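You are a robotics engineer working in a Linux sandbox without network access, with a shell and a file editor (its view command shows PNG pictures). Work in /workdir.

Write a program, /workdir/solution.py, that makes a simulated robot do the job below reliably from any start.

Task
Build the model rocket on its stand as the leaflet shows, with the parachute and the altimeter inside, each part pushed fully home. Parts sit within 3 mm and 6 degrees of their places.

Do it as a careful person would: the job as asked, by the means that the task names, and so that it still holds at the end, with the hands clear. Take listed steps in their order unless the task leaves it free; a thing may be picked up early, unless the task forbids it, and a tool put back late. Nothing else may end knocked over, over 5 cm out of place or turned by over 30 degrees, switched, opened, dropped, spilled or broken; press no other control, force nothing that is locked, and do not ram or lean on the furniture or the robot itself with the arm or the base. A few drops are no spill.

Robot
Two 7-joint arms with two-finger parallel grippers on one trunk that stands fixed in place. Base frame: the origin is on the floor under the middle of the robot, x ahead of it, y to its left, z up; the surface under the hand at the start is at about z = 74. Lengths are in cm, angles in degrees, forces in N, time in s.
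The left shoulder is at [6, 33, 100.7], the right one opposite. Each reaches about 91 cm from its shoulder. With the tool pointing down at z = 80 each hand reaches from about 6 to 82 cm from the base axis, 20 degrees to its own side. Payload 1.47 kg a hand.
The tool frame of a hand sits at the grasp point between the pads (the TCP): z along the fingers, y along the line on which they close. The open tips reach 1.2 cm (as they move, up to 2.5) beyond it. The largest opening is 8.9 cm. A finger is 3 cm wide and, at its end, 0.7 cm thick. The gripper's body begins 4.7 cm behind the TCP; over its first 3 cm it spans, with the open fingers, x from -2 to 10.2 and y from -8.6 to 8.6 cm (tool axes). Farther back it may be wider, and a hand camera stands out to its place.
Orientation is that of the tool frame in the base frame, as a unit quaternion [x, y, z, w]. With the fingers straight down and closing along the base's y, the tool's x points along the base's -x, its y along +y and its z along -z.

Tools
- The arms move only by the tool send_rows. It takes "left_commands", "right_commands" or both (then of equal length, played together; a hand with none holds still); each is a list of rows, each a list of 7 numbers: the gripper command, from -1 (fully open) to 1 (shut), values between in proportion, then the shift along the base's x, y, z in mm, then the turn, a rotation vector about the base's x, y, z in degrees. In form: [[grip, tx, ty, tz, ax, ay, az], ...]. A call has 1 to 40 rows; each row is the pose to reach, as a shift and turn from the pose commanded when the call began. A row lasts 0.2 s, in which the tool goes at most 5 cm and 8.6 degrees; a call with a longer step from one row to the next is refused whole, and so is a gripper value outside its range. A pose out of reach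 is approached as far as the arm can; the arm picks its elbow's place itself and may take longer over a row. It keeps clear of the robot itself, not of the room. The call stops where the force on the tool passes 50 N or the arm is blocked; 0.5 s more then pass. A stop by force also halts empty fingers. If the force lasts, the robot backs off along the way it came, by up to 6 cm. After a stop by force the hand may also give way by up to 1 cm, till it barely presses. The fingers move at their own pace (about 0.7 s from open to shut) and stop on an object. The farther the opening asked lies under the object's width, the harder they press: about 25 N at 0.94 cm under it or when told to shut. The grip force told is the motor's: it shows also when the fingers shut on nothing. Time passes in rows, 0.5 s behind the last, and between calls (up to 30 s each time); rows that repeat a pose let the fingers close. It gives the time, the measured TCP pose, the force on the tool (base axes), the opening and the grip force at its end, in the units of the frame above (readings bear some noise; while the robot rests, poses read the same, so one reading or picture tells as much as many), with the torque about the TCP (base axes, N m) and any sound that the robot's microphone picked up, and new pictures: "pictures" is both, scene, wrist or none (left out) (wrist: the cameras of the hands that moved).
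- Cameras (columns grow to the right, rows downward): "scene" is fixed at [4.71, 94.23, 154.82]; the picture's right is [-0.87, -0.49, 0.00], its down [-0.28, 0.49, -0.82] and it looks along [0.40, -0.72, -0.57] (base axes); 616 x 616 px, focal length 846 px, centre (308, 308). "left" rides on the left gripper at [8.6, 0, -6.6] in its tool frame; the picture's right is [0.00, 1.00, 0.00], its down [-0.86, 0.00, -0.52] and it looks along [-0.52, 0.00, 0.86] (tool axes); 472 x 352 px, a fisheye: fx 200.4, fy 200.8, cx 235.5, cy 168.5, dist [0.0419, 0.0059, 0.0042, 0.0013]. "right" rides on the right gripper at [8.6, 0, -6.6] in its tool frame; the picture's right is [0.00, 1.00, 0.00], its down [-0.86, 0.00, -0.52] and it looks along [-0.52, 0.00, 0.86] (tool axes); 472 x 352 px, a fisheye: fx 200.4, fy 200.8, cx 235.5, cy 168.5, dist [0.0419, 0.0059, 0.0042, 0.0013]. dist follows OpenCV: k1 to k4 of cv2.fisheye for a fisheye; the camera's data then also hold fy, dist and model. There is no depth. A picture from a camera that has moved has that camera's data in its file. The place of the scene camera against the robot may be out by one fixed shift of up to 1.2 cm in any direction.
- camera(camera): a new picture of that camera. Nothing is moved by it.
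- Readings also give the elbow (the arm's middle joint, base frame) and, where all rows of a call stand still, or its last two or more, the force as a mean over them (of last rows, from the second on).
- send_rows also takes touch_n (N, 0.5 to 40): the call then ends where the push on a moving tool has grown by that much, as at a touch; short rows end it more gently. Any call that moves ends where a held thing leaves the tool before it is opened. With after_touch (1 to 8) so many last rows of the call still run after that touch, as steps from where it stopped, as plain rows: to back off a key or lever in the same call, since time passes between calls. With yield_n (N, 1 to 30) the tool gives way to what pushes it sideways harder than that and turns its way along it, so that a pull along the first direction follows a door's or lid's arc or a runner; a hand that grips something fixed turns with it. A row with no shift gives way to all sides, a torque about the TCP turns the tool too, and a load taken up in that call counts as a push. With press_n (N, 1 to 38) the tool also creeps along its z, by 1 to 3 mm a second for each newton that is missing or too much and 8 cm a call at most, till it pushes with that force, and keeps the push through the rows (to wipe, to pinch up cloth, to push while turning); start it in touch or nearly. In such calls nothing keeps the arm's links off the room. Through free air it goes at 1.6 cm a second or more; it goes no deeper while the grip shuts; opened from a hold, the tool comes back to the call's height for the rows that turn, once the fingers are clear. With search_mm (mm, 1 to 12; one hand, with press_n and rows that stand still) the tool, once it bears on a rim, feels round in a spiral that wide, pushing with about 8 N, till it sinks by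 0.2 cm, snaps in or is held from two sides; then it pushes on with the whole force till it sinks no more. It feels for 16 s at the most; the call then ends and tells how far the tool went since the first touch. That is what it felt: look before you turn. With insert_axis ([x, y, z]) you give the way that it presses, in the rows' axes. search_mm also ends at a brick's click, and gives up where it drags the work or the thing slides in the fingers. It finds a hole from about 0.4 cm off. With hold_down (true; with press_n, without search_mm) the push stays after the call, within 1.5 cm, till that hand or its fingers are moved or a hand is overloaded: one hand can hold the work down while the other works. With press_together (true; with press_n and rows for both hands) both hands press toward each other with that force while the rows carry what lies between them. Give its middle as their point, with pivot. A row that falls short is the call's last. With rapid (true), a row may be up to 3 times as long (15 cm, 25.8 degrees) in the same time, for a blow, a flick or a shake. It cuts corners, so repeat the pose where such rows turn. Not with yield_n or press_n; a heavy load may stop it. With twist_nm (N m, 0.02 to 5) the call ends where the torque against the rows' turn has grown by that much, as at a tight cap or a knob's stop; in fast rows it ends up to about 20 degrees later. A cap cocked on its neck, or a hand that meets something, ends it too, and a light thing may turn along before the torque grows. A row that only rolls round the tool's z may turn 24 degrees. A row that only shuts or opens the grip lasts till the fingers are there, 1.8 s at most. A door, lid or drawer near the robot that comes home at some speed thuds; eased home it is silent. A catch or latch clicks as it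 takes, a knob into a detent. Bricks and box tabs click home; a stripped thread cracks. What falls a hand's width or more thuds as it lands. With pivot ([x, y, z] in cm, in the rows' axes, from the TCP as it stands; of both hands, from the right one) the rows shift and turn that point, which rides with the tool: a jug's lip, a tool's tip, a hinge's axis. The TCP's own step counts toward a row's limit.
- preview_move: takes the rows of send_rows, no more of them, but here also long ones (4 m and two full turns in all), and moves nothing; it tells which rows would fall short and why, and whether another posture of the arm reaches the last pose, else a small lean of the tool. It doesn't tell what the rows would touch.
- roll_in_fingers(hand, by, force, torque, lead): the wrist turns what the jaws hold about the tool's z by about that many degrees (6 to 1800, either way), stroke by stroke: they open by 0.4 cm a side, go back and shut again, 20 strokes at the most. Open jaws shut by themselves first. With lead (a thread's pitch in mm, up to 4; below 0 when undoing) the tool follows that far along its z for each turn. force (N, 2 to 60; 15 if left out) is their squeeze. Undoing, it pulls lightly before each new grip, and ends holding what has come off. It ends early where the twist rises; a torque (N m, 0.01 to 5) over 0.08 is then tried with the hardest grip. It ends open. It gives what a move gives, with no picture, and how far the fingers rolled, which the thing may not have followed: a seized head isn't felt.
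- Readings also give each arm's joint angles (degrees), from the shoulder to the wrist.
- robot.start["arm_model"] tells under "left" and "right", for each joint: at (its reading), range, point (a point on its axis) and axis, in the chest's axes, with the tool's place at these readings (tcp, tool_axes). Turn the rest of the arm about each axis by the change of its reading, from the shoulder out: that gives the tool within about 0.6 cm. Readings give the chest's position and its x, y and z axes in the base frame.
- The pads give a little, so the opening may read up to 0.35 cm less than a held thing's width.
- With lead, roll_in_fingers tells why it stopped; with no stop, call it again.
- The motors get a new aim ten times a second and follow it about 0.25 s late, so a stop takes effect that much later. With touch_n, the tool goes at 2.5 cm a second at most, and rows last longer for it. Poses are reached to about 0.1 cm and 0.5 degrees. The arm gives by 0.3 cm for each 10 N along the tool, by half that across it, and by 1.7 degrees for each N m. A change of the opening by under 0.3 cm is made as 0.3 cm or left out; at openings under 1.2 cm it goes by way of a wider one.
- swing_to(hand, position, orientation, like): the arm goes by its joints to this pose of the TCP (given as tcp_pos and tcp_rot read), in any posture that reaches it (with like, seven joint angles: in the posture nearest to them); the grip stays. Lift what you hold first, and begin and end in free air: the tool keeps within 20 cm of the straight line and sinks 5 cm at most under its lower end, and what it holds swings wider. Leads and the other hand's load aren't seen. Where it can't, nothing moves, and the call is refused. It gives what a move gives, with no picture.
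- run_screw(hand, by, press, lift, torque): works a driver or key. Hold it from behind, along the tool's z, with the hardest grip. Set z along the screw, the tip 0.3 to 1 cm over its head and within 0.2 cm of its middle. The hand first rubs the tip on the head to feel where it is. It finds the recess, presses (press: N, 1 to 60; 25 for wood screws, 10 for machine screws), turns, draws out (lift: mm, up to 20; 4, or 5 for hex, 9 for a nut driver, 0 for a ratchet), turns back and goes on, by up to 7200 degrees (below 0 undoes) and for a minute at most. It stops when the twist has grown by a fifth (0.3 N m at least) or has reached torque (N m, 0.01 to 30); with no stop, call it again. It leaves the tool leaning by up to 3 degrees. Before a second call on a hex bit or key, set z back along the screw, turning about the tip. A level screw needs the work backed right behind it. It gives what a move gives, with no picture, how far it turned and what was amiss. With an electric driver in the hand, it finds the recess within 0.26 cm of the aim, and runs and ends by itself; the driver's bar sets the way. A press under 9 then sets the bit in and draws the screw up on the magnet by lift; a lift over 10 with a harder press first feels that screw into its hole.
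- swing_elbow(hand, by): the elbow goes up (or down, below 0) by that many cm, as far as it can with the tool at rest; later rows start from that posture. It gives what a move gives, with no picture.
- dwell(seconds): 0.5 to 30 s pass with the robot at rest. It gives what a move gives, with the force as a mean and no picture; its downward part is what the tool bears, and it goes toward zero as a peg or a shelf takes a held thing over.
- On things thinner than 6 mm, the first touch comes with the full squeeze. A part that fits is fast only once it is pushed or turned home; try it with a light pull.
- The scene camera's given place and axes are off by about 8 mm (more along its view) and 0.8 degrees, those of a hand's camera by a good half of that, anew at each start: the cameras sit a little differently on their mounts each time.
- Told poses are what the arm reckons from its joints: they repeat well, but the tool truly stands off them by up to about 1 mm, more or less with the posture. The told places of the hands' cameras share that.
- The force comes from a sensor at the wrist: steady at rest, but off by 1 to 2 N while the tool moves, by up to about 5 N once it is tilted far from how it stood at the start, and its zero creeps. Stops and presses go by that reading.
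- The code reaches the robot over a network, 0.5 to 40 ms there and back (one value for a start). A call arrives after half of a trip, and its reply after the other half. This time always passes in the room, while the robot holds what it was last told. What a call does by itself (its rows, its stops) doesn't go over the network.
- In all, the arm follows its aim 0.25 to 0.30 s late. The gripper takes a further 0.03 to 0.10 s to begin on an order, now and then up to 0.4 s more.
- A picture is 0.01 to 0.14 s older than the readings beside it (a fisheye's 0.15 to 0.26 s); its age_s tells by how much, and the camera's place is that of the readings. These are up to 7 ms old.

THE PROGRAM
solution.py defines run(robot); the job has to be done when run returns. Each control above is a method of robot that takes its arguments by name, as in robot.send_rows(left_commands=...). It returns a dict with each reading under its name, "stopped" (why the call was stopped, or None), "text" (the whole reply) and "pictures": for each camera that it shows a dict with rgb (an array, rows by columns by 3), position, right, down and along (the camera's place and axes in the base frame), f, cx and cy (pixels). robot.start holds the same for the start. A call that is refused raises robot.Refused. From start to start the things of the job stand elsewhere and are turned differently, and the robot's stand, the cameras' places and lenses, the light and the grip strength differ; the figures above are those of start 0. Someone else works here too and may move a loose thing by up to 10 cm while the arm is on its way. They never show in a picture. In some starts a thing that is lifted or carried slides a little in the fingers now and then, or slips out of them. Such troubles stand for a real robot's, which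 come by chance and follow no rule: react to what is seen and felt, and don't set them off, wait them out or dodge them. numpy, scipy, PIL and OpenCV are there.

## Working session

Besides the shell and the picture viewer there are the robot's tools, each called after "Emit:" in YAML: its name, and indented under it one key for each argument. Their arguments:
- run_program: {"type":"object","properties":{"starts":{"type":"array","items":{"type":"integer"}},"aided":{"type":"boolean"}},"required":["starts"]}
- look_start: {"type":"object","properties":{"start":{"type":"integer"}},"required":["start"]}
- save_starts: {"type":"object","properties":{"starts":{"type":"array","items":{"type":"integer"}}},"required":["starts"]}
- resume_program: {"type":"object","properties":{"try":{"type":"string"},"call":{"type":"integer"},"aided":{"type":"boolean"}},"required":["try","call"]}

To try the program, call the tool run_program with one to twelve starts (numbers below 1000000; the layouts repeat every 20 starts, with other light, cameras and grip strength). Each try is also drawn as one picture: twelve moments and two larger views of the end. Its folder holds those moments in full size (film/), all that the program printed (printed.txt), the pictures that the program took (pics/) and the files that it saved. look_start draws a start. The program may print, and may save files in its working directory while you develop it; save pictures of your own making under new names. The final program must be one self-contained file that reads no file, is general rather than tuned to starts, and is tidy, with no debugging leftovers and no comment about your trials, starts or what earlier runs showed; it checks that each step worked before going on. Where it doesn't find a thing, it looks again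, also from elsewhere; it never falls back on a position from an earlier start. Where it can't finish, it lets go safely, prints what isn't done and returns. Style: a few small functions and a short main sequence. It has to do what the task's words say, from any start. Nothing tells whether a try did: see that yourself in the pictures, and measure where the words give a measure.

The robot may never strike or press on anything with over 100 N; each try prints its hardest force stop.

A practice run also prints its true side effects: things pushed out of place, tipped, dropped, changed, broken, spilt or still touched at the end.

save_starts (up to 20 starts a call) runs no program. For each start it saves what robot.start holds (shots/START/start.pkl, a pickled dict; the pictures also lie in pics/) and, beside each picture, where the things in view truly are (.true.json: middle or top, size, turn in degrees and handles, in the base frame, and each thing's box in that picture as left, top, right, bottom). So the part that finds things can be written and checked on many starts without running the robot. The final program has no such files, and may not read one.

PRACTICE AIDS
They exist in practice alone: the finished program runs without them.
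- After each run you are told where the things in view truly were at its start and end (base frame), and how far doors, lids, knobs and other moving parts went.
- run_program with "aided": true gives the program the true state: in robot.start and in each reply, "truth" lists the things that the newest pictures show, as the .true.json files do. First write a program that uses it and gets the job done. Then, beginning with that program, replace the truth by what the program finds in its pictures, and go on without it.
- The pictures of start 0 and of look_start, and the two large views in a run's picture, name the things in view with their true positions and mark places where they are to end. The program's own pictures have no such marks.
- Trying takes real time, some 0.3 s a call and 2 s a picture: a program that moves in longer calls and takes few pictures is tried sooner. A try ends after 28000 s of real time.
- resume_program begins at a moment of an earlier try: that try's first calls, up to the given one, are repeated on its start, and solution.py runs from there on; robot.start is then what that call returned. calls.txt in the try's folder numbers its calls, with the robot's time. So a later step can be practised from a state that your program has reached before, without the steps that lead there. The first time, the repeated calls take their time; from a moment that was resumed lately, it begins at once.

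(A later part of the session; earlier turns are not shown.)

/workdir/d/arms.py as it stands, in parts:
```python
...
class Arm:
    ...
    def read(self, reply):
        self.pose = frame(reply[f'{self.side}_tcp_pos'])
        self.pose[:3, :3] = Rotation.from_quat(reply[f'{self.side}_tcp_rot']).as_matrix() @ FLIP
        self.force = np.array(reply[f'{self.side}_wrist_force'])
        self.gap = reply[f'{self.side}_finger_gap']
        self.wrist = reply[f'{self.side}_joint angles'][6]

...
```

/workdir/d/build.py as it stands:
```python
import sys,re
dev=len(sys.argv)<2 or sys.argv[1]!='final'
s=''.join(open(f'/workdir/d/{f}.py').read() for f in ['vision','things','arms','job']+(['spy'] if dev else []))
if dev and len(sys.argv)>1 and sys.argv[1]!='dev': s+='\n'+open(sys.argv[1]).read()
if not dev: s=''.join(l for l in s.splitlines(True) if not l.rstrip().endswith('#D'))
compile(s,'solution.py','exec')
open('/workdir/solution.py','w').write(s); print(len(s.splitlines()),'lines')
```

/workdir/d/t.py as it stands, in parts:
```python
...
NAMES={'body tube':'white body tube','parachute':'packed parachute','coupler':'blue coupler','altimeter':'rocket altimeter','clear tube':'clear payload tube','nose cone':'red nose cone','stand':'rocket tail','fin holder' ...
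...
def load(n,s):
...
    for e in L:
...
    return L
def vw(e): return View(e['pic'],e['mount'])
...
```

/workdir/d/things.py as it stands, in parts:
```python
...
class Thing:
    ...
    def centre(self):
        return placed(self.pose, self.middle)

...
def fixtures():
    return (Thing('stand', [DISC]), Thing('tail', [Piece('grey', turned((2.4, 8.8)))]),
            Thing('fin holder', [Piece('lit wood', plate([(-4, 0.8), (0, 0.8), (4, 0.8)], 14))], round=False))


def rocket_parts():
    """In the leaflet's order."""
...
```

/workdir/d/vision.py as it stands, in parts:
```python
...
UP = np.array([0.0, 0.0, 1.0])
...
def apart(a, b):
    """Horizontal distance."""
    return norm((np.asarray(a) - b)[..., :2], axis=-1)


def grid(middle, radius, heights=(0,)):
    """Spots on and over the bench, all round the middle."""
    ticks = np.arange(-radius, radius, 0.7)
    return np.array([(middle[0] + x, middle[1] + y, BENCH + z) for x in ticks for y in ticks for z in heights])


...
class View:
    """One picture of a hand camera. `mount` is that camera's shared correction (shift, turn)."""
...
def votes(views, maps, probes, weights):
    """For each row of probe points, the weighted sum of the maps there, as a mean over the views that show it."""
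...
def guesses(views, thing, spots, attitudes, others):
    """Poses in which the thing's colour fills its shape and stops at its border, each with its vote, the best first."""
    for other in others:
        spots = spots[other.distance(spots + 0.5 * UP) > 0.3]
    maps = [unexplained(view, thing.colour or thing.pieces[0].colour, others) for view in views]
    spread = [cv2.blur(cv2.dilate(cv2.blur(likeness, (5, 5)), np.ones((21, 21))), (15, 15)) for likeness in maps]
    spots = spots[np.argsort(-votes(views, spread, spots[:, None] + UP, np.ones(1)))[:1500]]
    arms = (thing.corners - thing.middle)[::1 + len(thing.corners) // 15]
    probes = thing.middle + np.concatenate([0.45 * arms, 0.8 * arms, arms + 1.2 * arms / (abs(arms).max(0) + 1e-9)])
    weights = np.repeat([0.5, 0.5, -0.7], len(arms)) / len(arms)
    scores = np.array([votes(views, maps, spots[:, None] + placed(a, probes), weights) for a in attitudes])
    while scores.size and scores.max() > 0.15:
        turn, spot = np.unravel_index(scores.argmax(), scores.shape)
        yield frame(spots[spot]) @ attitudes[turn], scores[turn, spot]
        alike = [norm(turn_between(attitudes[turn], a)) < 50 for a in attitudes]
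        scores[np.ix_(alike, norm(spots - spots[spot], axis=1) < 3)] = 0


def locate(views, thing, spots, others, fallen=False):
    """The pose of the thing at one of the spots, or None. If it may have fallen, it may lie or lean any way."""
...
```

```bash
    """The ways to take the thing, each as the thing's pose and the hand's pose in it."""
    if thing.round:
        hands = [frame(thing.hold, 180, lean) for lean in (0, -20)]
        hands += [foot_grasp(thing, angle, camera) for angle in (90, 110, 130, 160, 180) for camera in (0, 180)]
        ways = [(thing.pose @ frame(yaw=spin), hand) for spin in range(0, 360, 15) for hand in hands]
    else:
        hands = [frame((2.9, 0, 0), face) @ foot_grasp(thing, 90, camera) for face in (90, -90) for camera in (0, 180)]
        ways = [(thing.pose, hand) for hand in [frame(thing.hold, 180)] + hands]
    return [(pose, hand) for pose, hand in ways if (pose @ hand)[2, 2] > 0.65]


def hover(thing, hand):
    """The hand's pose in the thing's frame from which it comes down on it."""
    return hand @ frame((placed(inv(hand), thing.corners)[:, 2].max() + 4.5) * UP)


def best_grasp(bench, thing):
    """The arm and the grasp with the most room, well within reach."""
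    options = []
    for pose, hand in grasps(thing):
        shape, at = hand_shape(thing.width(hand) + SPARE), pose @ hand
        points = np.vstack([placed(at, shape), placed(pose @ hover(thing, hand), shape)])
        room, unknown = bench.room(points, thing), np.mean(~bench.seen_free(points[points[:, 2] < at[2, 3] + 8]))
        if room < (0.2 if hand[2, 2] > 0.5 else -0.2) or points[:, 2].min() < BENCH:
            continue
        for arm in bench.arms:
            fitter = arm if hand[2, 2] > 0.5 else bench.other_arm(arm)
            strain = arm.strain(at) + (0 if thing.round else fitter.strain(seat_of(fitter, thing) @ frame(thing.hold, 180)))
            way = apart(arm.pose[:3, 3], at[:3, 3]) / 100 + abs(arm.twist(at) - arm.wrist) / 1000
            options.append((4 * ramp(room, 2, 0) ** 2 + 4 * unknown + 10 * (1 - at[2, 2]) + 2 * strain + way, arm, pose, hand))
    for cost, arm, pose, hand in sorted(options, key=lambda option: option[0])[:20]:
        bench.park(bench.other_arm(arm))
        if arm.reaches(pose @ hand, 90):
            note('grasp', thing.name, arm.side, 'yaw', yaw_of(pose @ hand), 'up', (pose @ hand)[2, 2], 'rel', hand[2, 2], 'cost', cost, 'room', bench.room(placed(pose @ hand, hand_shape(thing.width(hand) + SPARE)), thing))  #D
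            return arm, pose, hand
    raise Trouble(f'there is no way to take the {thing.name}')


def confirm(thing, view, hand, reaches):
    """Corrects the thing's pose from a picture by the hand that is about to take it."""
    pose, share = fit([view], thing.pieces, thing.pose, level(inv(hand)), reaches)
    step = (inv(thing.pose) @ pose)[:3, 3]  #D
    moved, thing.pose = norm((pose - thing.pose)[:3, 3]), pose
    note('   confirm', thing.name, share, step, err(thing))  #D
    if share < 0.3 or moved > 1.5:
        thing.pose = None
        raise Trouble(f'the {thing.name} is not where it was')


def take(bench, arm, thing, hand):
    """Comes down on the thing, checking its place on the way, and shuts the fingers on it."""
    above, width = hover(thing, hand), thing.width(hand)
    arm.opening = width + SPARE
    confirm(thing, bench.look(arm, thing.pose @ above), hand, (10, 5, 3, 2))
    arm.move(thing.pose @ above @ frame(-1.5 * UP))
    if not arm.move(thing.pose @ hand, step=1, touch_n=4):
        thing.pose = None
        raise Trouble(f'the fingers met something at the {thing.name}')
    confirm(thing, arm.look(), hand, (6, 3, 2))
    arm.grip(0)
    note('   shut', arm.gap, arm.force)  #D
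    if not -0.65 < arm.gap - width < 0.3:
        thing.pose = None
        raise Trouble(f'the fingers did not get the {thing.name}')
    arm.load, arm.hold = thing, inv(hand)
    arm.hold[[X, Z], 3] += (inv(arm.pose) @ thing.centre_h() - arm.hold @ [*thing.middle, 1])[[X, Z]]


def hand_over(bench, giver):
    """Holds out a thing that had fallen over, for the other hand to take by its top; gives that arm."""
    thing, taker, tip = giver.load, bench.other_arm(giver), -90 if giver.hold[0, 2] > 0 else 90
    meeting = frame((42, -10 * giver.sign, 109), tip * giver.sign)
    bench.go(giver, meeting)
    giver.move(meeting @ frame(pitch=tip))
    thing.pose = giver.held()
    take(bench, taker, thing, frame(thing.hold, 180))
    giver.load = None
    giver.grip(giver.gap + SPARE)
    giver.move(giver.aim @ frame(25 * UP))
    giver.move(giver.aim @ frame(pitch=-tip))
    return taker


def pick(bench, thing):
    """Takes the thing up and gives the arm that holds it by its top."""
    arm, thing.pose, hand = best_grasp(bench, thing)
    take(bench, arm, thing, hand)
    arm.move(raised(arm.aim, 2), step=0.7)
    return arm if hand[2, 2] > 0.5 else hand_over(bench, arm)


def touch(arm, pose, way, step):
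    """Moves the held thing along `way` till it meets something, which it should at `pose`; notes how it has slid."""
    if arm.carry(frame(way) @ pose, step=step, touch_n=2.5):
        return False
    slid = way * (way @ (arm.held() - pose)[:3, 3])
    arm.hold = inv(arm.pose) @ frame(-slid) @ arm.held()
    note('   touch', -slid @ pose[:3, :3], arm.force)  #D
    return True


def withdraw(arm, rise):
    """Opens the fingers and lifts them clear."""
    arm.load = None
    arm.grip(max(arm.gap + SPARE if arm.opening == 0 else 0, arm.opening))
    arm.move(raised(arm.aim, rise), step=1.5)
    arm.opening = WIDEST


def release(arm):
    arm.load.pose = arm.held()
    withdraw(arm, arm.load.top() + 4.5 - arm.pose[2, 3])


def free_spot(bench, arm):
    """The nearest bare place on the bench, away from the rocket and with room for the hand."""
    axis, patch = bench.tail.pose[:3, 3], turned((0, 0), (2, 0), (4, 0), (6, 0), sides=12)

    def cost(spot):
        return (20 * np.mean(~bench.seen_free(spot + patch)) + 4 * ramp(bench.room(spot[None] + 0.5 * UP, arm.load), 7, 3)
                + 3 * ramp(spot[0] - axis[0], 0, 10) + 3 * ramp(spot[0], 36, 26) + 3 * ramp(arm.sign * spot[1], -10, -20)
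                + 3 * ramp(apart(spot, arm.centre), 55, 66) + apart(spot, arm.pose[:3, 3]) / 20)
    return min((axis + radius * heading(yaw) for radius in (15, 18, 21, 24) for yaw in range(0, 360, 10)), key=cost)


def put_down(bench, arm):
    """Sets the held thing down on a free spot: upright, or as it was taken if it had fallen over."""
    thing, spot, shape = arm.load, free_spot(bench, arm), hand_shape(arm.gap + SPARE)
    stance = frame() if arm.hold[2, 2] > 0.5 else frame(-arm.hold[:3, 3]) @ arm.hold
    hands = [frame(spot + thing.underside(stance) * UP, yaw) @ stance @ inv(arm.hold) for yaw in range(0, 360, 15)]
    hand = min(hands, key=lambda h: 4 * ramp(bench.room(placed(h, shape), thing), 3, 0) + 2 * arm.strain(h)
               + abs(arm.twist(h) - arm.wrist) / 300)
    note('aside', thing.name, spot, yaw_of(hand))  #D
    bench.go(arm, raised(hand, 3.5))
    touch(arm, hand @ arm.hold, -UP, 0.3)
    release(arm)


def let_go(bench):
    """Frees both hands without dropping anything."""
    for arm in sorted(bench.arms, key=lambda arm: arm.load is not None):
        if arm.load:
            put_down(bench, arm)
        elif arm.opening < WIDEST:
            withdraw(arm, 5)


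# ---------------------------------------------------------------- putting together

TRIES = [(0, 0), (0, -1), (0, 1), (1, 0), (-1, 0), (1, -1), (1, 1), (0, -2), (0, 2)]


def measure_hold(arm, view, free):
    before = arm.held()
    pose, share = fit([view], arm.load.pieces, before, free, (5, 3, 2))
    note('   in hand', arm.load.name, share, (inv(before) @ pose)[:3, 3], 'gap', arm.gap, held(arm))  #D
    if share > 0.2 and apart(pose[:3, 3], before[:3, 3]) < 0.6:
        arm.hold = inv(arm.pose) @ pose


def line_up_fin(bench, arm):
    """Sees how the tail is turned, and feels its top and its shoulder with the fin's root; gives the seat."""
    fin = arm.load
    view = bench.look(arm, seat_of(arm, fin) @ frame((-10.6, 0, 14.5), 180))
    measure_hold(arm, view, [Y])
    axis, share = fit([view], [DISC, BORE, *SLOTS], arm.axis, [X, Y, YAW])
    note('   axis', share, (inv(arm.axis @ frame(yaw=fin.slot)) @ axis)[:2, 3], yaw_of(axis), tail_yaw())  #D
    if share < 0.4:
        raise Trouble('the tail is not where it was')
    arm.axis = frame(arm.axis[:3, 3], yaw_of(axis))
    seat = seat_of(arm, fin)
    arm.carry(seat @ frame((-1, 0, 10.6)))
    if not touch(arm, seat @ frame((-1, 0, 7.1)), -UP, 0.3):
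        raise Trouble(f'the {fin.name} did not meet the top of the tail')
    for x, z in ((-1, 7.6), (0.9, 7.6), (0.9, 6.2)):
        arm.carry(seat @ frame((x, 0, z)))
    if not touch(arm, seat @ frame((-0.12, 0, 6.2)), -seat[:3, 0], 0.08):
        raise Trouble(f'the {fin.name} did not meet the side of the tail')
    return seat


def line_up_part(bench, arm):
    """Feels the rim with the part's foot, and sees the part and the rim in one picture; gives the seat."""
    part = arm.load
    seats = [seat_of(arm, part) @ frame(yaw=yaw) for yaw in range(0, 360, 15)]
    seat = min(seats, key=lambda s: abs(arm.twist(s @ inv(arm.hold)) - np.clip(arm.wrist, -100, 100)))
    rim = seat @ frame((0, 0.6 if part.push else 1.0, part.mouth - part.seat))
    bench.go(arm, raised(rim, 3.5) @ inv(arm.hold))
    touch(arm, rim, -UP, 0.3)
    arm.carry(raised(rim, 3))
    view = arm.look()
    measure_hold(arm, view, [X, Y])
    for below in bench.parts:
        if below not in bench.todo and abs(below.top() - rim[2, 3]) < 0.3:
            pose, share = fit([view], below.pieces, raised(seat, below.seat - part.seat), [X, Y])
            note('   mouth', share, (inv(seat) @ pose)[:2, 3])  #D
            if share > 0.3:
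                return raised(pose, part.seat - below.seat)
    return seat


def settle(arm, pose):
    """Brings the held thing to the pose, as closely as the arm can."""
    for _ in range(3):
        arm.carry(pose)
        if apart(arm.held()[:3, 3], pose[:3, 3]) < 0.04:
            break


def lower(arm, height, push, zero, step=0.5):
    """Lowers the held thing, giving way to side forces; tells whether it got to `height` before it bore `push`."""
    for _ in range(30):
        force, left = arm.force - zero, arm.held()[2, 3] - height
        note('      z %.2f' % arm.held()[2, 3], arm.held()[:2, 3], force)  #D
        if force[2] > push or left < 0.1:
            break
        drop = min(step, left, 0.3 if force[2] > 1 else step)
        arm.move(frame([*np.clip(0.025 * force[:2], -0.2, 0.2), -drop]) @ arm.aim, rest=2)
    return left < 0.1 and force[2] <= push


def find_opening(arm, mouth, zero):
    """Tries spot after spot with a light tap, lifting in between so that nothing is dragged along."""
    spacing, depth, tap, step = (0.25, 0.8, 3.5, 0.3) if arm.load.round else (0.13, 0.45, 0.9, 0.15)
    for x, y in TRIES:
        settle(arm, mouth @ frame((spacing * x, spacing * y, 0.3)))
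        if lower(arm, mouth[2, 3] - depth, tap, zero, step):
            note('entered', arm.load.name, arm.side, TRIES.index((x, y)), (inv(mouth) @ arm.held())[:2, 3])  #D
            return True
        arm.move(raised(arm.pose, 0.4))
    return False


def push_home(arm, seat):
    """Lowers the held thing into its opening and presses it onto its seat; tells whether it got there."""
    thing, mouth = arm.load, raised(seat, arm.load.mouth - arm.load.seat)
    arm.carry(raised(mouth, 1))
    zero = arm.force
    if not find_opening(arm, mouth, zero):
        return False
    if not thing.push:
        return lower(arm, mouth[2, 3] + 0.3 + tip_length(arm.gap) + arm.hold[2, 3], 3, zero)
    lower(arm, seat[2, 3] - 1, thing.push, zero)
    short = arm.held()[2, 3] - seat[2, 3]
    note('home', short, arm.force - zero)  #D
    arm.move(raised(arm.aim, arm.pose[2, 3] - arm.aim[2, 3]))
    return abs(short) < 0.35


def seated(bench, thing):
    """Looks from above and from the side whether the thing sits in its place."""
    arm = min(bench.arms, key=lambda arm: apart(arm.pose[:3, 3], bench.tail.pose[:3, 3]))
    thing.pose, axis = seat_of(arm, thing), arm.axis[:2, 3]
    above = frame((*axis, bench.safe_height(arm, thing.pose)), yaw_of(arm.pose) - 50 * arm.sign * np.sign(arm.wrist))
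    views = [bench.look(arm, above @ frame((ahead, 0, 0))) for ahead in (8.6, -3)]
    pose, share = fit(views, thing.pieces, thing.pose, [Z])
    note('seated', thing.name, share, pose[2, 3] - thing.pose[2, 3], err(thing), tail_yaw())  #D
    if share < 0.2 or abs(pose[2, 3] - thing.pose[2, 3]) > 0.5:
        thing.pose = None
    return thing.pose is not None


def install(bench, thing):
    arm = pick(bench, thing)
    line_up = line_up_part if thing.round else line_up_fin
    if not any(push_home(arm, line_up(bench, arm)) for _ in range(3)):
        raise Trouble(f'the {thing.name} does not go in')
    release(arm)
    if not seated(bench, thing):
        raise Trouble(f'the {thing.name} does not sit in its place')
    bench.todo.remove(thing)


def build(bench):
    """Fits the remaining parts in their order; those that stand where the fins go are set aside first."""
    for part in bench.todo:
        if part.round and not bench.todo[0].round and apart(part.centre(), bench.tail.centre()) < 11:
            put_down(bench, pick(bench, part))
    while bench.todo:
        install(bench, bench.todo[0])


def run(robot):
    robot = Spy(robot)  #D
    bench, troubles = Bench(robot), Counter()
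    SPY['bench'] = bench  #D
    while bench.todo and max(troubles.values(), default=0) < 4 and sum(troubles.values()) < LIMIT:
        try:
            let_go(bench)
            (take_stock if bench.arms[0].axis is not None else first_look)(bench)
            build(bench)
        except (Trouble, robot.Refused) as trouble:
            print('Trouble:', trouble)
            note('TROUBLE', trouble)  #D
            troubles[str(trouble)] += 1
        except Exception: note('TROUBLE', traceback.format_exc()); break  #D
    with suppress(Trouble, robot.Refused):
        let_go(bench)
    for arm in bench.arms:
        bench.park(arm)
    print('Not fitted: ' + ', '.join(thing.name for thing in bench.todo) if bench.todo else 'The rocket is built.')
    robot.save()  #D
E
python3 - <<'E'
s=open('/workdir/d/job.py').read()
s=s.replace("arm.hold[[X, Z], 3] += (inv(arm.pose) @ thing.centre_h() - arm.hold @ [*thing.middle, 1])[[X, Z]]","arm.hold[[X, Z], 3] += (placed(inv(arm.pose), thing.centre()) - placed(arm.hold, thing.middle))[[X, Z]]")
open('/workdir/d/job.py','w').write(s)
E
cat > d/spy.py <<'E'


import pickle, sys, traceback
NAMES = {'body tube': 'white body tube', 'parachute': 'packed parachute', 'coupler': 'blue coupler', 'altimeter': 'rocket altimeter',
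         'clear tube': 'clear payload tube', 'nose cone': 'red nose cone', 'stand': 'rocket tail', 'fin holder': 'fin holder'}
SPY = dict(log=[], truth=[], t=0, calls=0)
LIMIT = 15
np.set_printoptions(precision=2, suppress=True, linewidth=200)


def note(*a):
    with open('out.txt', 'a') as f:
        print('%4d %3d %5.0f' % (SPY['calls'], len(SPY['log']) - 1, SPY['t']), *[('%.2f' % x if isinstance(x, (float, np.floating)) else x) for x in a], file=f)


def err(thing):
    if thing.pose is None:
        return 'NONE'
    c = thing.centre()
    ts = [t for t in SPY['truth'] if t['name'] == NAMES.get(thing.name, 'rocket fin')]
    if not ts:
        return 'unseen'
    t = min(ts, key=lambda t: norm(t['centre'] - c))
    return 'err %s true %s tilt %.0f/%s' % (c - t['centre'], t['centre'], np.degrees(np.arccos(np.clip(thing.pose[2, 2], -1, 1))), t['tilt'])


def tail_yaw():
    return [t['yaw'] + 90 for t in SPY['truth'] if 'tail' in t['name']]


def hook(spy, name, k):
    return getattr(spy.robot, name)(**k)


class Spy:
    def __init__(self, robot):
        self.robot, self.start, self.Refused = robot, robot.start, robot.Refused
        self.last = robot.start

    def __getattr__(self, name):
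        def call(**k):
            r = hook(self, name, k)
            SPY['calls'] += 1
            SPY['t'] = r.get('time_s', SPY['t'])
            if 'left_tcp_pos' in r or 'right_tcp_pos' in r:
                self.last = {**self.last, **r}
            extra = [l for l in r['text'].split('\n') if l and not l.startswith(('left_', 'right_', 'chest', 'time_s')) and 'joints allow' not in l]
            if name not in ('camera', 'preview_move') and (r['stopped'] or extra) and not (len(extra) == 1 and 'as much as was asked' in extra[0]):
                note('   >>', name, str(extra)[:200])
            if name == 'camera':
                side = k['camera']
                if r.get('truth'):
                    seen = {t['name'] for t in r['truth']}
                    SPY['truth'] = [t for t in SPY['truth'] if t['name'] not in seen] + r['truth']
                f, tags = sys._getframe(2), []
                while f and len(tags) < 2:
                    if f.f_code.co_name not in ('look', '<listcomp>', '<genexpr>', 'surveys'):
                        tags.append(f.f_code.co_name)
                    f = f.f_back
                b = SPY['bench']
                SPY['log'].append(dict(tag='%d %s' % (len(SPY['log']), tags[0]), pic=r['pictures'][side], side=side, truth=r.get('truth'), mount=b.arms[side == 'right'].mount,
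                                       poses={t.name: t.pose for t in b.others(None)}, todo=[t.name for t in b.todo],
                                       pos=self.last.get(side + '_tcp_pos'), quat=self.last.get(side + '_tcp_rot'), gap=self.last.get(side + '_finger_gap'), call=SPY['calls']))
            return r
        return call

    def save(self):
        note('END', [t.name for t in SPY['bench'].todo])
        for e in SPY['log']:
            e['pic'] = {**e['pic'], 'rgb': cv2.imencode('.png', np.ascontiguousarray(e['pic']['rgb']))[1]}
        pickle.dump(SPY['log'], open('log.pkl', 'wb'))


def held(arm):
    thing = arm.load
    c = placed(arm.held(), thing.middle)
    ts = [t for t in SPY['truth'] if t['name'] == NAMES.get(thing.name, 'rocket fin')]
    if not ts:
        return ''
    t = min(ts, key=lambda t: norm(t['centre'] - c))
    return 'TRUE %s tilt %s' % ((t['centre'] - c) @ arm.held()[:3, :3], t['tilt'])
E
python3 - <<'E'
s=open('/workdir/d/t.py').read()
s=s.replace("def load(n,s): return pickle.load(open(f'/workdir/runs/{n:03d}_start{s}/log.pkl','rb'))","""def note(*a): print(*[('%.2f' % x if isinstance(x, (float, np.floating)) else x) for x in a])
def load(n,s):
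    L=pickle.load(open(f'/workdir/runs/{n:03d}_start{s}/log.pkl','rb'))
    for e in L:
        if e['pic']['rgb'].ndim<3: e['pic']['rgb']=cv2.imdecode(e['pic']['rgb'],1)
    return L""")
open('/workdir/d/t.py','w').write(s)
s=open('/workdir/d/v.py').read()
s=s.replace("e=L[k]; im=e['pic']['rgb']","e=L[k]; im=e['pic']['rgb']; im=cv2.imdecode(im,1) if im.ndim<3 else im")
open('/workdir/d/v.py','w').write(s)
E
python3 d/build.py; df -h /workdir | tail -1; du -sh runs; cat d/t10.py | head -30
```

```text
1079 lines
/dev/vda        252G  2.7G   79G   4% /
1.2G	runs
from t import *
import t as TT
M=pickle.load(open('mounts.pkl','rb'))
C=[]
_fit=TT.fit
def f2(*a,**k):
    r=_fit(*a,**k); C.append(r); return r
TT.fit=f2
for f in sorted({k[0] for k in M}):
    L=pickle.load(open(f,'rb')); T={t['name']:t for e in L for t in e['truth']}
    S=[e for e in L if e['tag']=='survey']; S=[S[i] for i in (0,2,3,5)]
    V=[View(e['pic'],M[f,e['side']][0]) for e in S]; V0=[View(e['pic'],np.zeros(6)) for e in S]
    o=[];t0=time.time()
    for th in [stand(),holder()]+round_parts():
        C.clear(); c=np.array(T[NAMES[th.name]]['centre'])
        P=locate(V0 if th.name=='stand' else V,th,[45,0],48)
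        good=[q for p,q in C if apart(p[:3,3],c)<1.5]; bad=[q for p,q in C if apart(p[:3,3],c)>=1.5]
        o.append('%s %s %.2f/%.2f'%(th.name[:5],'NONE' if P is None else '%.1f'%apart(P[:3,3],c),max(good,default=0),max(bad,default=0)))
    print(f[14:27],' | '.join(o),round(time.time()-t0))
    o=[]
    for th in round_parts():
        e=[e for e in L if e['tag']=='look '+NAMES[th.name]][0]; C.clear(); c=np.array(T[NAMES[th.name]]['centre'])
        P=locate([View(e['pic'],M[f,e['side']][0])],th,c+[3,3,0],14)
        good=[q for p,q in C if apart(p[:3,3],c)<1.5]; bad=[q for p,q in C if apart(p[:3,3],c)>=1.5]
        o.append('%s %s %.2f/%.2f'%(th.name[:5],'NONE' if P is None else '%.1f'%apart(P[:3,3],c),max(good,default=0),max(bad,default=0)))
    print('      close',' | '.join(o))
```

```bash
cd /workdir/d; wc -l vision.py things.py arms.py job.py spy.py; cat > t15.py <<'E'
from t import *
for n,s in [(16,1),(16,2),(16,4),(16,5),(16,6),(16,7),(16,8),(16,9)]:
    L=load(n,s); V=[vw(e) for e in L[:4]]; T={t['name']:t for e in L[:6][::-1] for t in e['truth']}
    spots=grid((45,0),50); o=[]; t0=time.time(); known=[]
    st,tl,ho=fixtures()
    for th in [st,ho]+rocket_parts()[3:]:
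        c=np.array(T[NAMES[th.name]]['centre'])
        th.pose=locate([View(e['pic'],np.zeros(6)) for e in L[:4]] if th is st else V,th,spots,known)
        if th.pose is not None: known.append(th)
        o.append('%s %s'%(th.name[:5],'NONE' if th.pose is None else '%.1f'%apart(th.centre(),c)))
    print(s,' | '.join(o),round(time.time()-t0))
E
python3 t15.py
```

```text
  311 vision.py
   80 things.py
  130 arms.py
  477 job.py
   81 spy.py
 1079 total
1 stand 0.2 | fin h 0.0 | body  0.0 | parac 0.2 | coupl 0.1 | altim 0.1 | clear 0.2 | nose  0.0 6
2 stand 1.3 | fin h 0.2 | body  0.2 | parac NONE | coupl 0.2 | altim 0.2 | clear 0.2 | nose  0.2 6
4 stand 0.7 | fin h 0.0 | body  NONE | parac 0.1 | coupl 0.2 | altim 0.1 | clear 0.1 | nose  0.1 5
5 stand 0.2 | fin h 0.1 | body  NONE | parac 0.1 | coupl 0.1 | altim 0.0 | clear 0.2 | nose  0.1 6
6 stand 0.4 | fin h 0.1 | body  0.1 | parac 0.2 | coupl 0.1 | altim 0.1 | clear 0.1 | nose  0.1 6
7 stand 1.1 | fin h 0.1 | body  NONE | parac 0.1 | coupl 0.1 | altim 0.1 | clear 0.1 | nose  0.1 6
8 stand 0.5 | fin h 0.1 | body  NONE | parac 0.0 | coupl 0.1 | altim 0.1 | clear 0.1 | nose  0.2 6
9 stand 0.5 | fin h 0.1 | body  0.2 | parac 0.1 | coupl 0.2 | altim 0.1 | clear 0.2 | nose  0.2 7
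```

```bash
cd /workdir/d; python3 - <<'E'
s=open('vision.py').read()
s=s.replace('''    spread = [cv2.blur(cv2.dilate(cv2.blur(likeness, (5, 5)), np.ones((21, 21))), (15, 15)) for likeness in maps]
    spots = spots[np.argsort(-votes(views, spread, spots[:, None] + UP, np.ones(1)))[:1500]]
''','''    blobs = [cv2.dilate(cv2.blur(likeness, (7, 7)), np.ones((15, 15))) - cv2.blur(likeness, (61, 61)) for likeness in maps]
    spots = spots[np.argsort(-votes(views, blobs, spots[:, None] + UP, np.ones(1)))[:max(1200, 40000 // len(attitudes))]]
''')
open('vision.py','w').write(s)
E
python3 t15.py; cd ..; python3 d/build.py
```

```text
1 stand 0.2 | fin h 0.0 | body  0.0 | parac 0.2 | coupl 0.1 | altim 0.1 | clear 0.2 | nose  0.0 10
2 stand 1.3 | fin h 0.2 | body  0.2 | parac NONE | coupl 0.2 | altim 0.2 | clear 0.2 | nose  0.2 11
4 stand 0.7 | fin h 0.0 | body  0.2 | parac 0.1 | coupl 0.2 | altim 0.1 | clear 0.1 | nose  0.1 11
5 stand 0.2 | fin h 0.1 | body  0.1 | parac 0.1 | coupl 0.1 | altim 0.0 | clear 0.2 | nose  0.1 11
6 stand 0.4 | fin h 0.1 | body  0.1 | parac 0.2 | coupl 0.1 | altim 0.1 | clear 0.1 | nose  0.1 11
7 stand 1.1 | fin h 0.1 | body  0.1 | parac 0.1 | coupl 0.1 | altim 0.1 | clear 0.1 | nose  0.1 11
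8 stand 0.5 | fin h 0.1 | body  0.2 | parac 0.0 | coupl 0.1 | altim 0.1 | clear 0.1 | nose  0.2 10
9 stand 0.5 | fin h 0.1 | body  0.2 | parac 0.1 | coupl 0.2 | altim 0.1 | clear 0.2 | nose  0.2 11
1079 lines
```

Emit:
run_program:
  starts: [2,5,6,4]
  aided: true

```text
start 2: the program ran to its end; ended at 519 s after 334 calls; force stops 1, the hardest at 168 N; side effects: rkt tube is still touched; rkt tube does not stay where it was left; rkt fin2 does not stay where it was left; pressed on kit bench with the arm or base; picture: runs/018_start2/film.png
truly, at the start (base frame, cm): rocket fin middle [40.3, 19.7, 77.3], turned 3.0 degrees; rocket fin middle [40.5, 15.2, 77.3], turned 3.0 degrees; rocket fin middle [40.8, 10.7, 77.3], turned 3.0 degrees; white body tube middle [53.8, 17.0, 78.5], turned 5.0 degrees; packed parachute middle [23.7, -2.2, 76.4], turned 126.0 degrees; blue coupler middle [55.0, -11.3, 75.7], turned -21.0 degrees; rocket altimeter middle [45.4, 27.3, 75.7], turned -119.0 degrees; clear payload tube middle [55.9, 7.3, 76.8], turned 168.0 degrees; red nose cone middle [29.2, 21.5, 77.8], turned -5.0 degrees; folded teal t-shirt middle [38.8, 49.8, 77.1], turned -89.0 degrees; rocket tail middle [43.1, -1.0, 79.0], turned -90.0 degrees; folded teal t-shirt middle [39.1, 50.2, 75.0], turned -91.0 degrees; fin holder middle [40.4, 15.2, 74.9], turned -87.0 degrees
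truly, at the end (base frame, cm): rocket fin middle [40.0, -4.9, 78.3], turned -124.0 degrees; rocket fin middle [40.7, 3.5, 78.2], turned 115.0 degrees; rocket fin middle [47.6, -1.2, 78.2], turned -2.0 degrees; white body tube middle [43.1, -0.7, 85.4], turned -14.0 degrees; packed parachute middle [32.7, -13.6, 76.4], turned -68.0 degrees; blue coupler middle [55.0, -11.3, 75.7], turned -21.0 degrees; rocket altimeter middle [45.4, 27.3, 75.7], turned -119.0 degrees; clear payload tube middle [55.9, 7.3, 76.8], turned 168.0 degrees; red nose cone middle [29.2, 21.5, 77.8], turned -5.0 degrees; rocket tail middle [43.1, -0.9, 79.0], turned -94.0 degrees; fin holder middle [40.5, 15.3, 74.9], turned -87.0 degrees; rocket leaflet middle [74.0, 0.8, 87.3], turned -95.0 degrees; folded teal t-shirt middle [38.8, 49.8, 77.1], turned -89.0 degrees; folded teal t-shirt middle [39.1, 50.2, 75.0], turned -91.0 degrees
Not fitted: parachute, coupler, altimeter, clear tube, nose cone

start 5: the program ran to its end; ended at 688 s after 485 calls; force stops 0; side effects: none; picture: runs/018_start5/film.png
truly, at the start (base frame, cm): rocket fin middle [37.8, 19.9, 77.3], turned -24.0 degrees; rocket fin middle [36.0, 15.8, 77.3], turned -24.0 degrees; rocket fin middle [34.1, 11.7, 77.3], turned -24.0 degrees; white body tube middle [62.2, 2.9, 78.5], turned -92.0 degrees; packed parachute middle [46.0, -16.0, 76.4], turned 142.0 degrees; blue coupler middle [48.9, 11.0, 75.7], turned 131.0 degrees; rocket altimeter middle [42.7, -5.4, 75.7], turned -92.0 degrees; clear payload tube middle [35.3, -16.5, 76.8], turned -89.0 degrees; red nose cone middle [52.1, 18.4, 77.8], turned 26.0 degrees; fin holder middle [35.9, 15.8, 74.9], turned -114.0 degrees; rocket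 tail middle [48.1, -1.0, 79.0], turned -90.0 degrees; folded teal t-shirt middle [43.8, 49.8, 77.1], turned -89.0 degrees; folded teal t-shirt middle [44.1, 50.2, 75.0], turned -91.0 degrees
truly, at the end (base frame, cm): rocket fin middle [45.3, -5.1, 78.2], turned -120.0 degrees; rocket fin middle [45.3, 3.2, 78.2], turned 120.0 degrees; rocket fin middle [52.6, -0.9, 78.2], turned 0.0 degrees; white body tube middle [47.8, -0.9, 85.3], turned -96.0 degrees; blue coupler middle [47.8, -0.9, 90.3], turned 144.0 degrees; rocket altimeter middle [47.7, -0.9, 92.7], turned -166.0 degrees; clear payload tube middle [47.8, -0.9, 93.8], turned -79.0 degrees; red nose cone middle [47.8, -0.9, 99.2], turned 31.0 degrees; folded teal t-shirt middle [43.8, 49.8, 77.1], turned -89.0 degrees; folded teal t-shirt middle [44.1, 50.2, 75.0], turned -91.0 degrees
The rocket is built.

start 6: the program ran to its end; ended at 810 s after 530 calls; force stops 0; side effects: none; picture: runs/018_start6/film.png
truly, at the start (base frame, cm): rocket fin middle [37.7, 22.4, 77.3], turned 0.0 degrees; rocket fin middle [37.7, 17.9, 77.3], turned 0.0 degrees; rocket fin middle [37.7, 13.4, 77.3], turned 0.0 degrees; white body tube middle [45.9, -10.7, 78.5], turned -55.0 degrees; packed parachute middle [58.0, -2.4, 76.4], turned -27.0 degrees; blue coupler middle [61.5, -23.3, 75.7], turned 88.0 degrees; rocket altimeter middle [27.7, 20.4, 75.7], turned 138.0 degrees; clear payload tube middle [32.5, -13.3, 76.8], turned 37.0 degrees; red nose cone middle [39.3, 31.7, 77.8], turned 44.0 degrees; rocket tail middle [48.1, -1.0, 79.0], turned -90.0 degrees; fin holder middle [37.6, 17.9, 74.9], turned -90.0 degrees; folded teal t-shirt middle [43.8, 49.8, 77.1], turned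 -89.0 degrees; rocket leaflet middle [74.1, 6.9, 87.3], turned -92.0 degrees; folded teal t-shirt middle [44.1, 50.2, 75.0], turned -91.0 degrees
truly, at the end (base frame, cm): rocket fin middle [45.3, -5.2, 78.2], turned -121.0 degrees; rocket fin middle [45.5, 3.2, 78.2], turned 119.0 degrees; rocket fin middle [52.6, -1.1, 78.2], turned -1.0 degrees; white body tube middle [47.8, -1.1, 85.3], turned -77.0 degrees; blue coupler middle [47.8, -1.2, 90.3], turned 122.0 degrees; rocket altimeter middle [47.8, -1.2, 92.7], turned 97.0 degrees; clear payload tube middle [47.7, -1.1, 93.8], turned 34.0 degrees; red nose cone middle [47.7, -1.1, 99.2], turned 13.0 degrees; folded teal t-shirt middle [43.8, 49.8, 77.1], turned -89.0 degrees; folded teal t-shirt middle [44.1, 50.2, 75.0], turned -91.0 degrees
Trouble: the altimeter does not sit in its place
The rocket is built.

start 4: the program ran to its end; ended at 694 s after 464 calls; force stops 0; side effects: none; picture: runs/018_start4/film.png
truly, at the start (base frame, cm): rocket fin middle [48.1, 17.7, 77.3], turned -27.0 degrees; rocket fin middle [46.0, 13.7, 77.3], turned -27.0 degrees; rocket fin middle [44.0, 9.7, 77.3], turned -27.0 degrees; white body tube middle [38.9, -38.7, 78.5], turned -8.0 degrees; packed parachute middle [53.6, -22.1, 76.4], turned 65.0 degrees; blue coupler middle [28.0, -22.5, 75.7], turned -114.0 degrees; rocket altimeter middle [48.7, -10.9, 75.7], turned 152.0 degrees; clear payload tube middle [30.5, -5.0, 76.8], turned 70.0 degrees; red nose cone middle [56.4, -5.9, 77.8], turned 44.0 degrees; rocket tail middle [43.1, -6.0, 79.0], turned -90.0 degrees; fin holder middle [45.9, 13.7, 74.9], turned -117.0 degrees; rocket leaflet middle [72.1, -10.2, 87.3],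 turned -89.0 degrees; folded teal t-shirt middle [38.8, 44.8, 77.1], turned -89.0 degrees
truly, at the end (base frame, cm): rocket fin middle [40.4, -10.2, 78.2], turned -120.0 degrees; rocket fin middle [40.3, -1.9, 78.2], turned 120.0 degrees; rocket fin middle [47.6, -6.1, 78.2], turned 0.0 degrees; white body tube middle [42.8, -6.1, 85.3], turned 10.0 degrees; blue coupler middle [42.8, -6.1, 90.3], turned -88.0 degrees; rocket altimeter middle [42.7, -6.2, 92.7], turned 162.0 degrees; clear payload tube middle [42.6, -21.0, 76.8], turned 51.0 degrees; red nose cone middle [56.4, -5.9, 77.8], turned 44.0 degrees; folded teal t-shirt middle [38.8, 44.8, 77.1], turned -89.0 degrees; folded teal t-shirt middle [39.1, 45.2, 75.0], turned -91.0 degrees
Trouble: the clear tube is not where it was
Not fitted: clear tube, nose cone
```

```bash
cd /workdir; grep -v "      z \|guess" runs/018_start2/out.txt | cut -c1-200 | tail -42; grep -v "      z " runs/018_start4/out.txt | cut -c1-200 | tail -28
```

```text
    ~~~~~^^^^^^^
  File "solution.py", line 976, in build
    install(bench, bench.todo[0])
    ~~~~~~~^^^^^^^^^^^^^^^^^^^^^^
  File "solution.py", line 960, in install
    arm = pick(bench, thing)
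  File "solution.py", line 785, in pick
    return arm if hand[2, 2] > 0.5 else hand_over(bench, arm)
                                        ~~~~~~~~~^^^^^^^^^^^^
  File "solution.py", line 772, in hand_over
    take(bench, taker, thing, frame(thing.hold, 180))
    ~~~~^^^^^^^^^^^^^^^^^^^^^^^^^^^^^^^^^^^^^^^^^^^^^
  File "solution.py", line 750, in take
    confirm(thing, bench.look(arm, thing.pose @ above), hand, (10, 5, 3, 2))
                   ~~~~~~~~~~^^^^^^^^^^^^^^^^^^^^^^^^^
  File "solution.py", line 561, in look
    view = arm.look()
  File "solution.py", line 444, in look
    return View(self.robot.camera(camera=self.side)['pictures'][self.side], self.mount)
  File "solution.py", line 119, in __init__
    log -= np.median(bench[alike[alike.sum(1).argmax()]], axis=0).astype(np.float32)
                                 ~~~~~~~~~~~~~~~~~~~^^
ValueError: attempt to get argmax of an empty sequence

 320  56   491 aside parachute [ 35.35 -13.85  74.  ] 0.00
 321  56   494    >> send_rows ['right hand out of reach, approached as far as the arm can: row 13 (row 13: the arm is stretched; short by 0.9 cm and 9.0 degrees)']
 321  56   494    short right [ 43.   -29.52 116.33] -165.01 [ -1.46  15.36  -0.03  -0.05  -0.1  -16.6 ]
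 322  56   495    >> send_rows ['right hand out of reach, approached as far as the arm can: row 1 (row 1: the arm is stretched; short by 0.6 cm and 6.0 degrees)', 'stops so far: 1', "stopped in row 1 
 323  56   495    >> send_rows ['right hand out of reach, approached as far as the arm can: row 1 (row 1: the arm is stretched; short by 0.5 cm and 6.0 degrees)', 'stops so far: 2', "stopped in row 1 
 324  56   496    >> send_rows ['stops so far: 3', "stopped in row 1 (right hand): the arm was blocked (arm near the robot's body); the commanded pose is now the measured one"]
 325  56   500    >> send_rows ['stops so far: 3']
 326  56   504    >> send_rows ['stops so far: 3', "stopped in row 14 (left hand): the force on the tool changed by as much as was asked; the commanded pose now lies on the row's line, as far along as
 326  56   504    touch [-0.04 -0.   -0.1 ] [-0.4  0.5  0.2]
 327  56   505    >> send_rows ['stops so far: 3']
 328  56   507    >> send_rows ['stops so far: 3']
 329  56   509    >> send_rows ['stops so far: 3']
 330  56   512    >> send_rows ['stops so far: 3']
 331  56   514    >> send_rows ['stops so far: 3']
 332  56   514    >> send_rows ['right hand out of reach, approached as far as the arm can: row 1 (row 1: the arm is stretched; short by 0.6 cm and 7.0 degrees)', 'stops so far: 4', "stopped in row 1 
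 333  56   517    >> send_rows ['stops so far: 5, the hardest at 168 N', 'stopped in row 1 (right hand): the force on the tool passed its limit at 168 N (the readings are from after the stop); the com
 334  56   519    >> send_rows ['stops so far: 6, the hardest at 168 N', "stopped in row 2 (right hand): the arm was blocked (arm near the robot's body); the commanded pose is now the measured one"]
 334  56   519 END ['parachute', 'coupler', 'altimeter', 'clear tube', 'nose cone']
  File "solution.py", line 960, in install
    arm = pick(bench, thing)
  File "solution.py", line 785, in pick
    return arm if hand[2, 2] > 0.5 else hand_over(bench, arm)
                                        ~~~~~~~~~^^^^^^^^^^^^
  File "solution.py", line 772, in hand_over
    take(bench, taker, thing, frame(thing.hold, 180))
    ~~~~^^^^^^^^^^^^^^^^^^^^^^^^^^^^^^^^^^^^^^^^^^^^^
  File "solution.py", line 750, in take
    confirm(thing, bench.look(arm, thing.pose @ above), hand, (10, 5, 3, 2))
                   ~~~~~~~~~~^^^^^^^^^^^^^^^^^^^^^^^^^
  File "solution.py", line 561, in look
    view = arm.look()
  File "solution.py", line 444, in look
    return View(self.robot.camera(camera=self.side)['pictures'][self.side], self.mount)
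  File "solution.py", line 119, in __init__
    log -= np.median(bench[alike[alike.sum(1).argmax()]], axis=0).astype(np.float32)
                                 ~~~~~~~~~~~~~~~~~~~^^
ValueError: attempt to get argmax of an empty sequence

 446  72   657 aside clear tube [ 42.71 -20.98  74.  ] 150.00
 449  72   666    >> send_rows ["left hand out of reach, approached as far as the arm can: row 4 (row 4: the arm would meet the robot's body; short by 0.6 cm and 8.0 degrees)"]
 453  72   678    touch [-0.    0.   -0.01] [-0.7 -0.4 -0.3]
 456  72   682    >> send_rows ["left hand out of reach, approached as far as the arm can: row 2 (row 2: the arm would meet the robot's body; short by 0.0 cm and 9.0 degrees)"]
 457  72   683    >> send_rows ["left hand out of reach, approached as far as the arm can: row 1 (row 1: the arm would meet the robot's body; short by 0.0 cm and 7.0 degrees)"]
 458  72   683    >> send_rows ["left hand out of reach, approached as far as the arm can: row 1 (row 1: the arm would meet the robot's body; short by 0.0 cm and 7.0 degrees)"]
 459  72   684    >> send_rows ["left hand out of reach, approached as far as the arm can: row 1 (row 1: the arm would meet the robot's body; short by 0.0 cm and 7.0 degrees)"]
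 464  72   694 END ['clear tube', 'nose cone']
```

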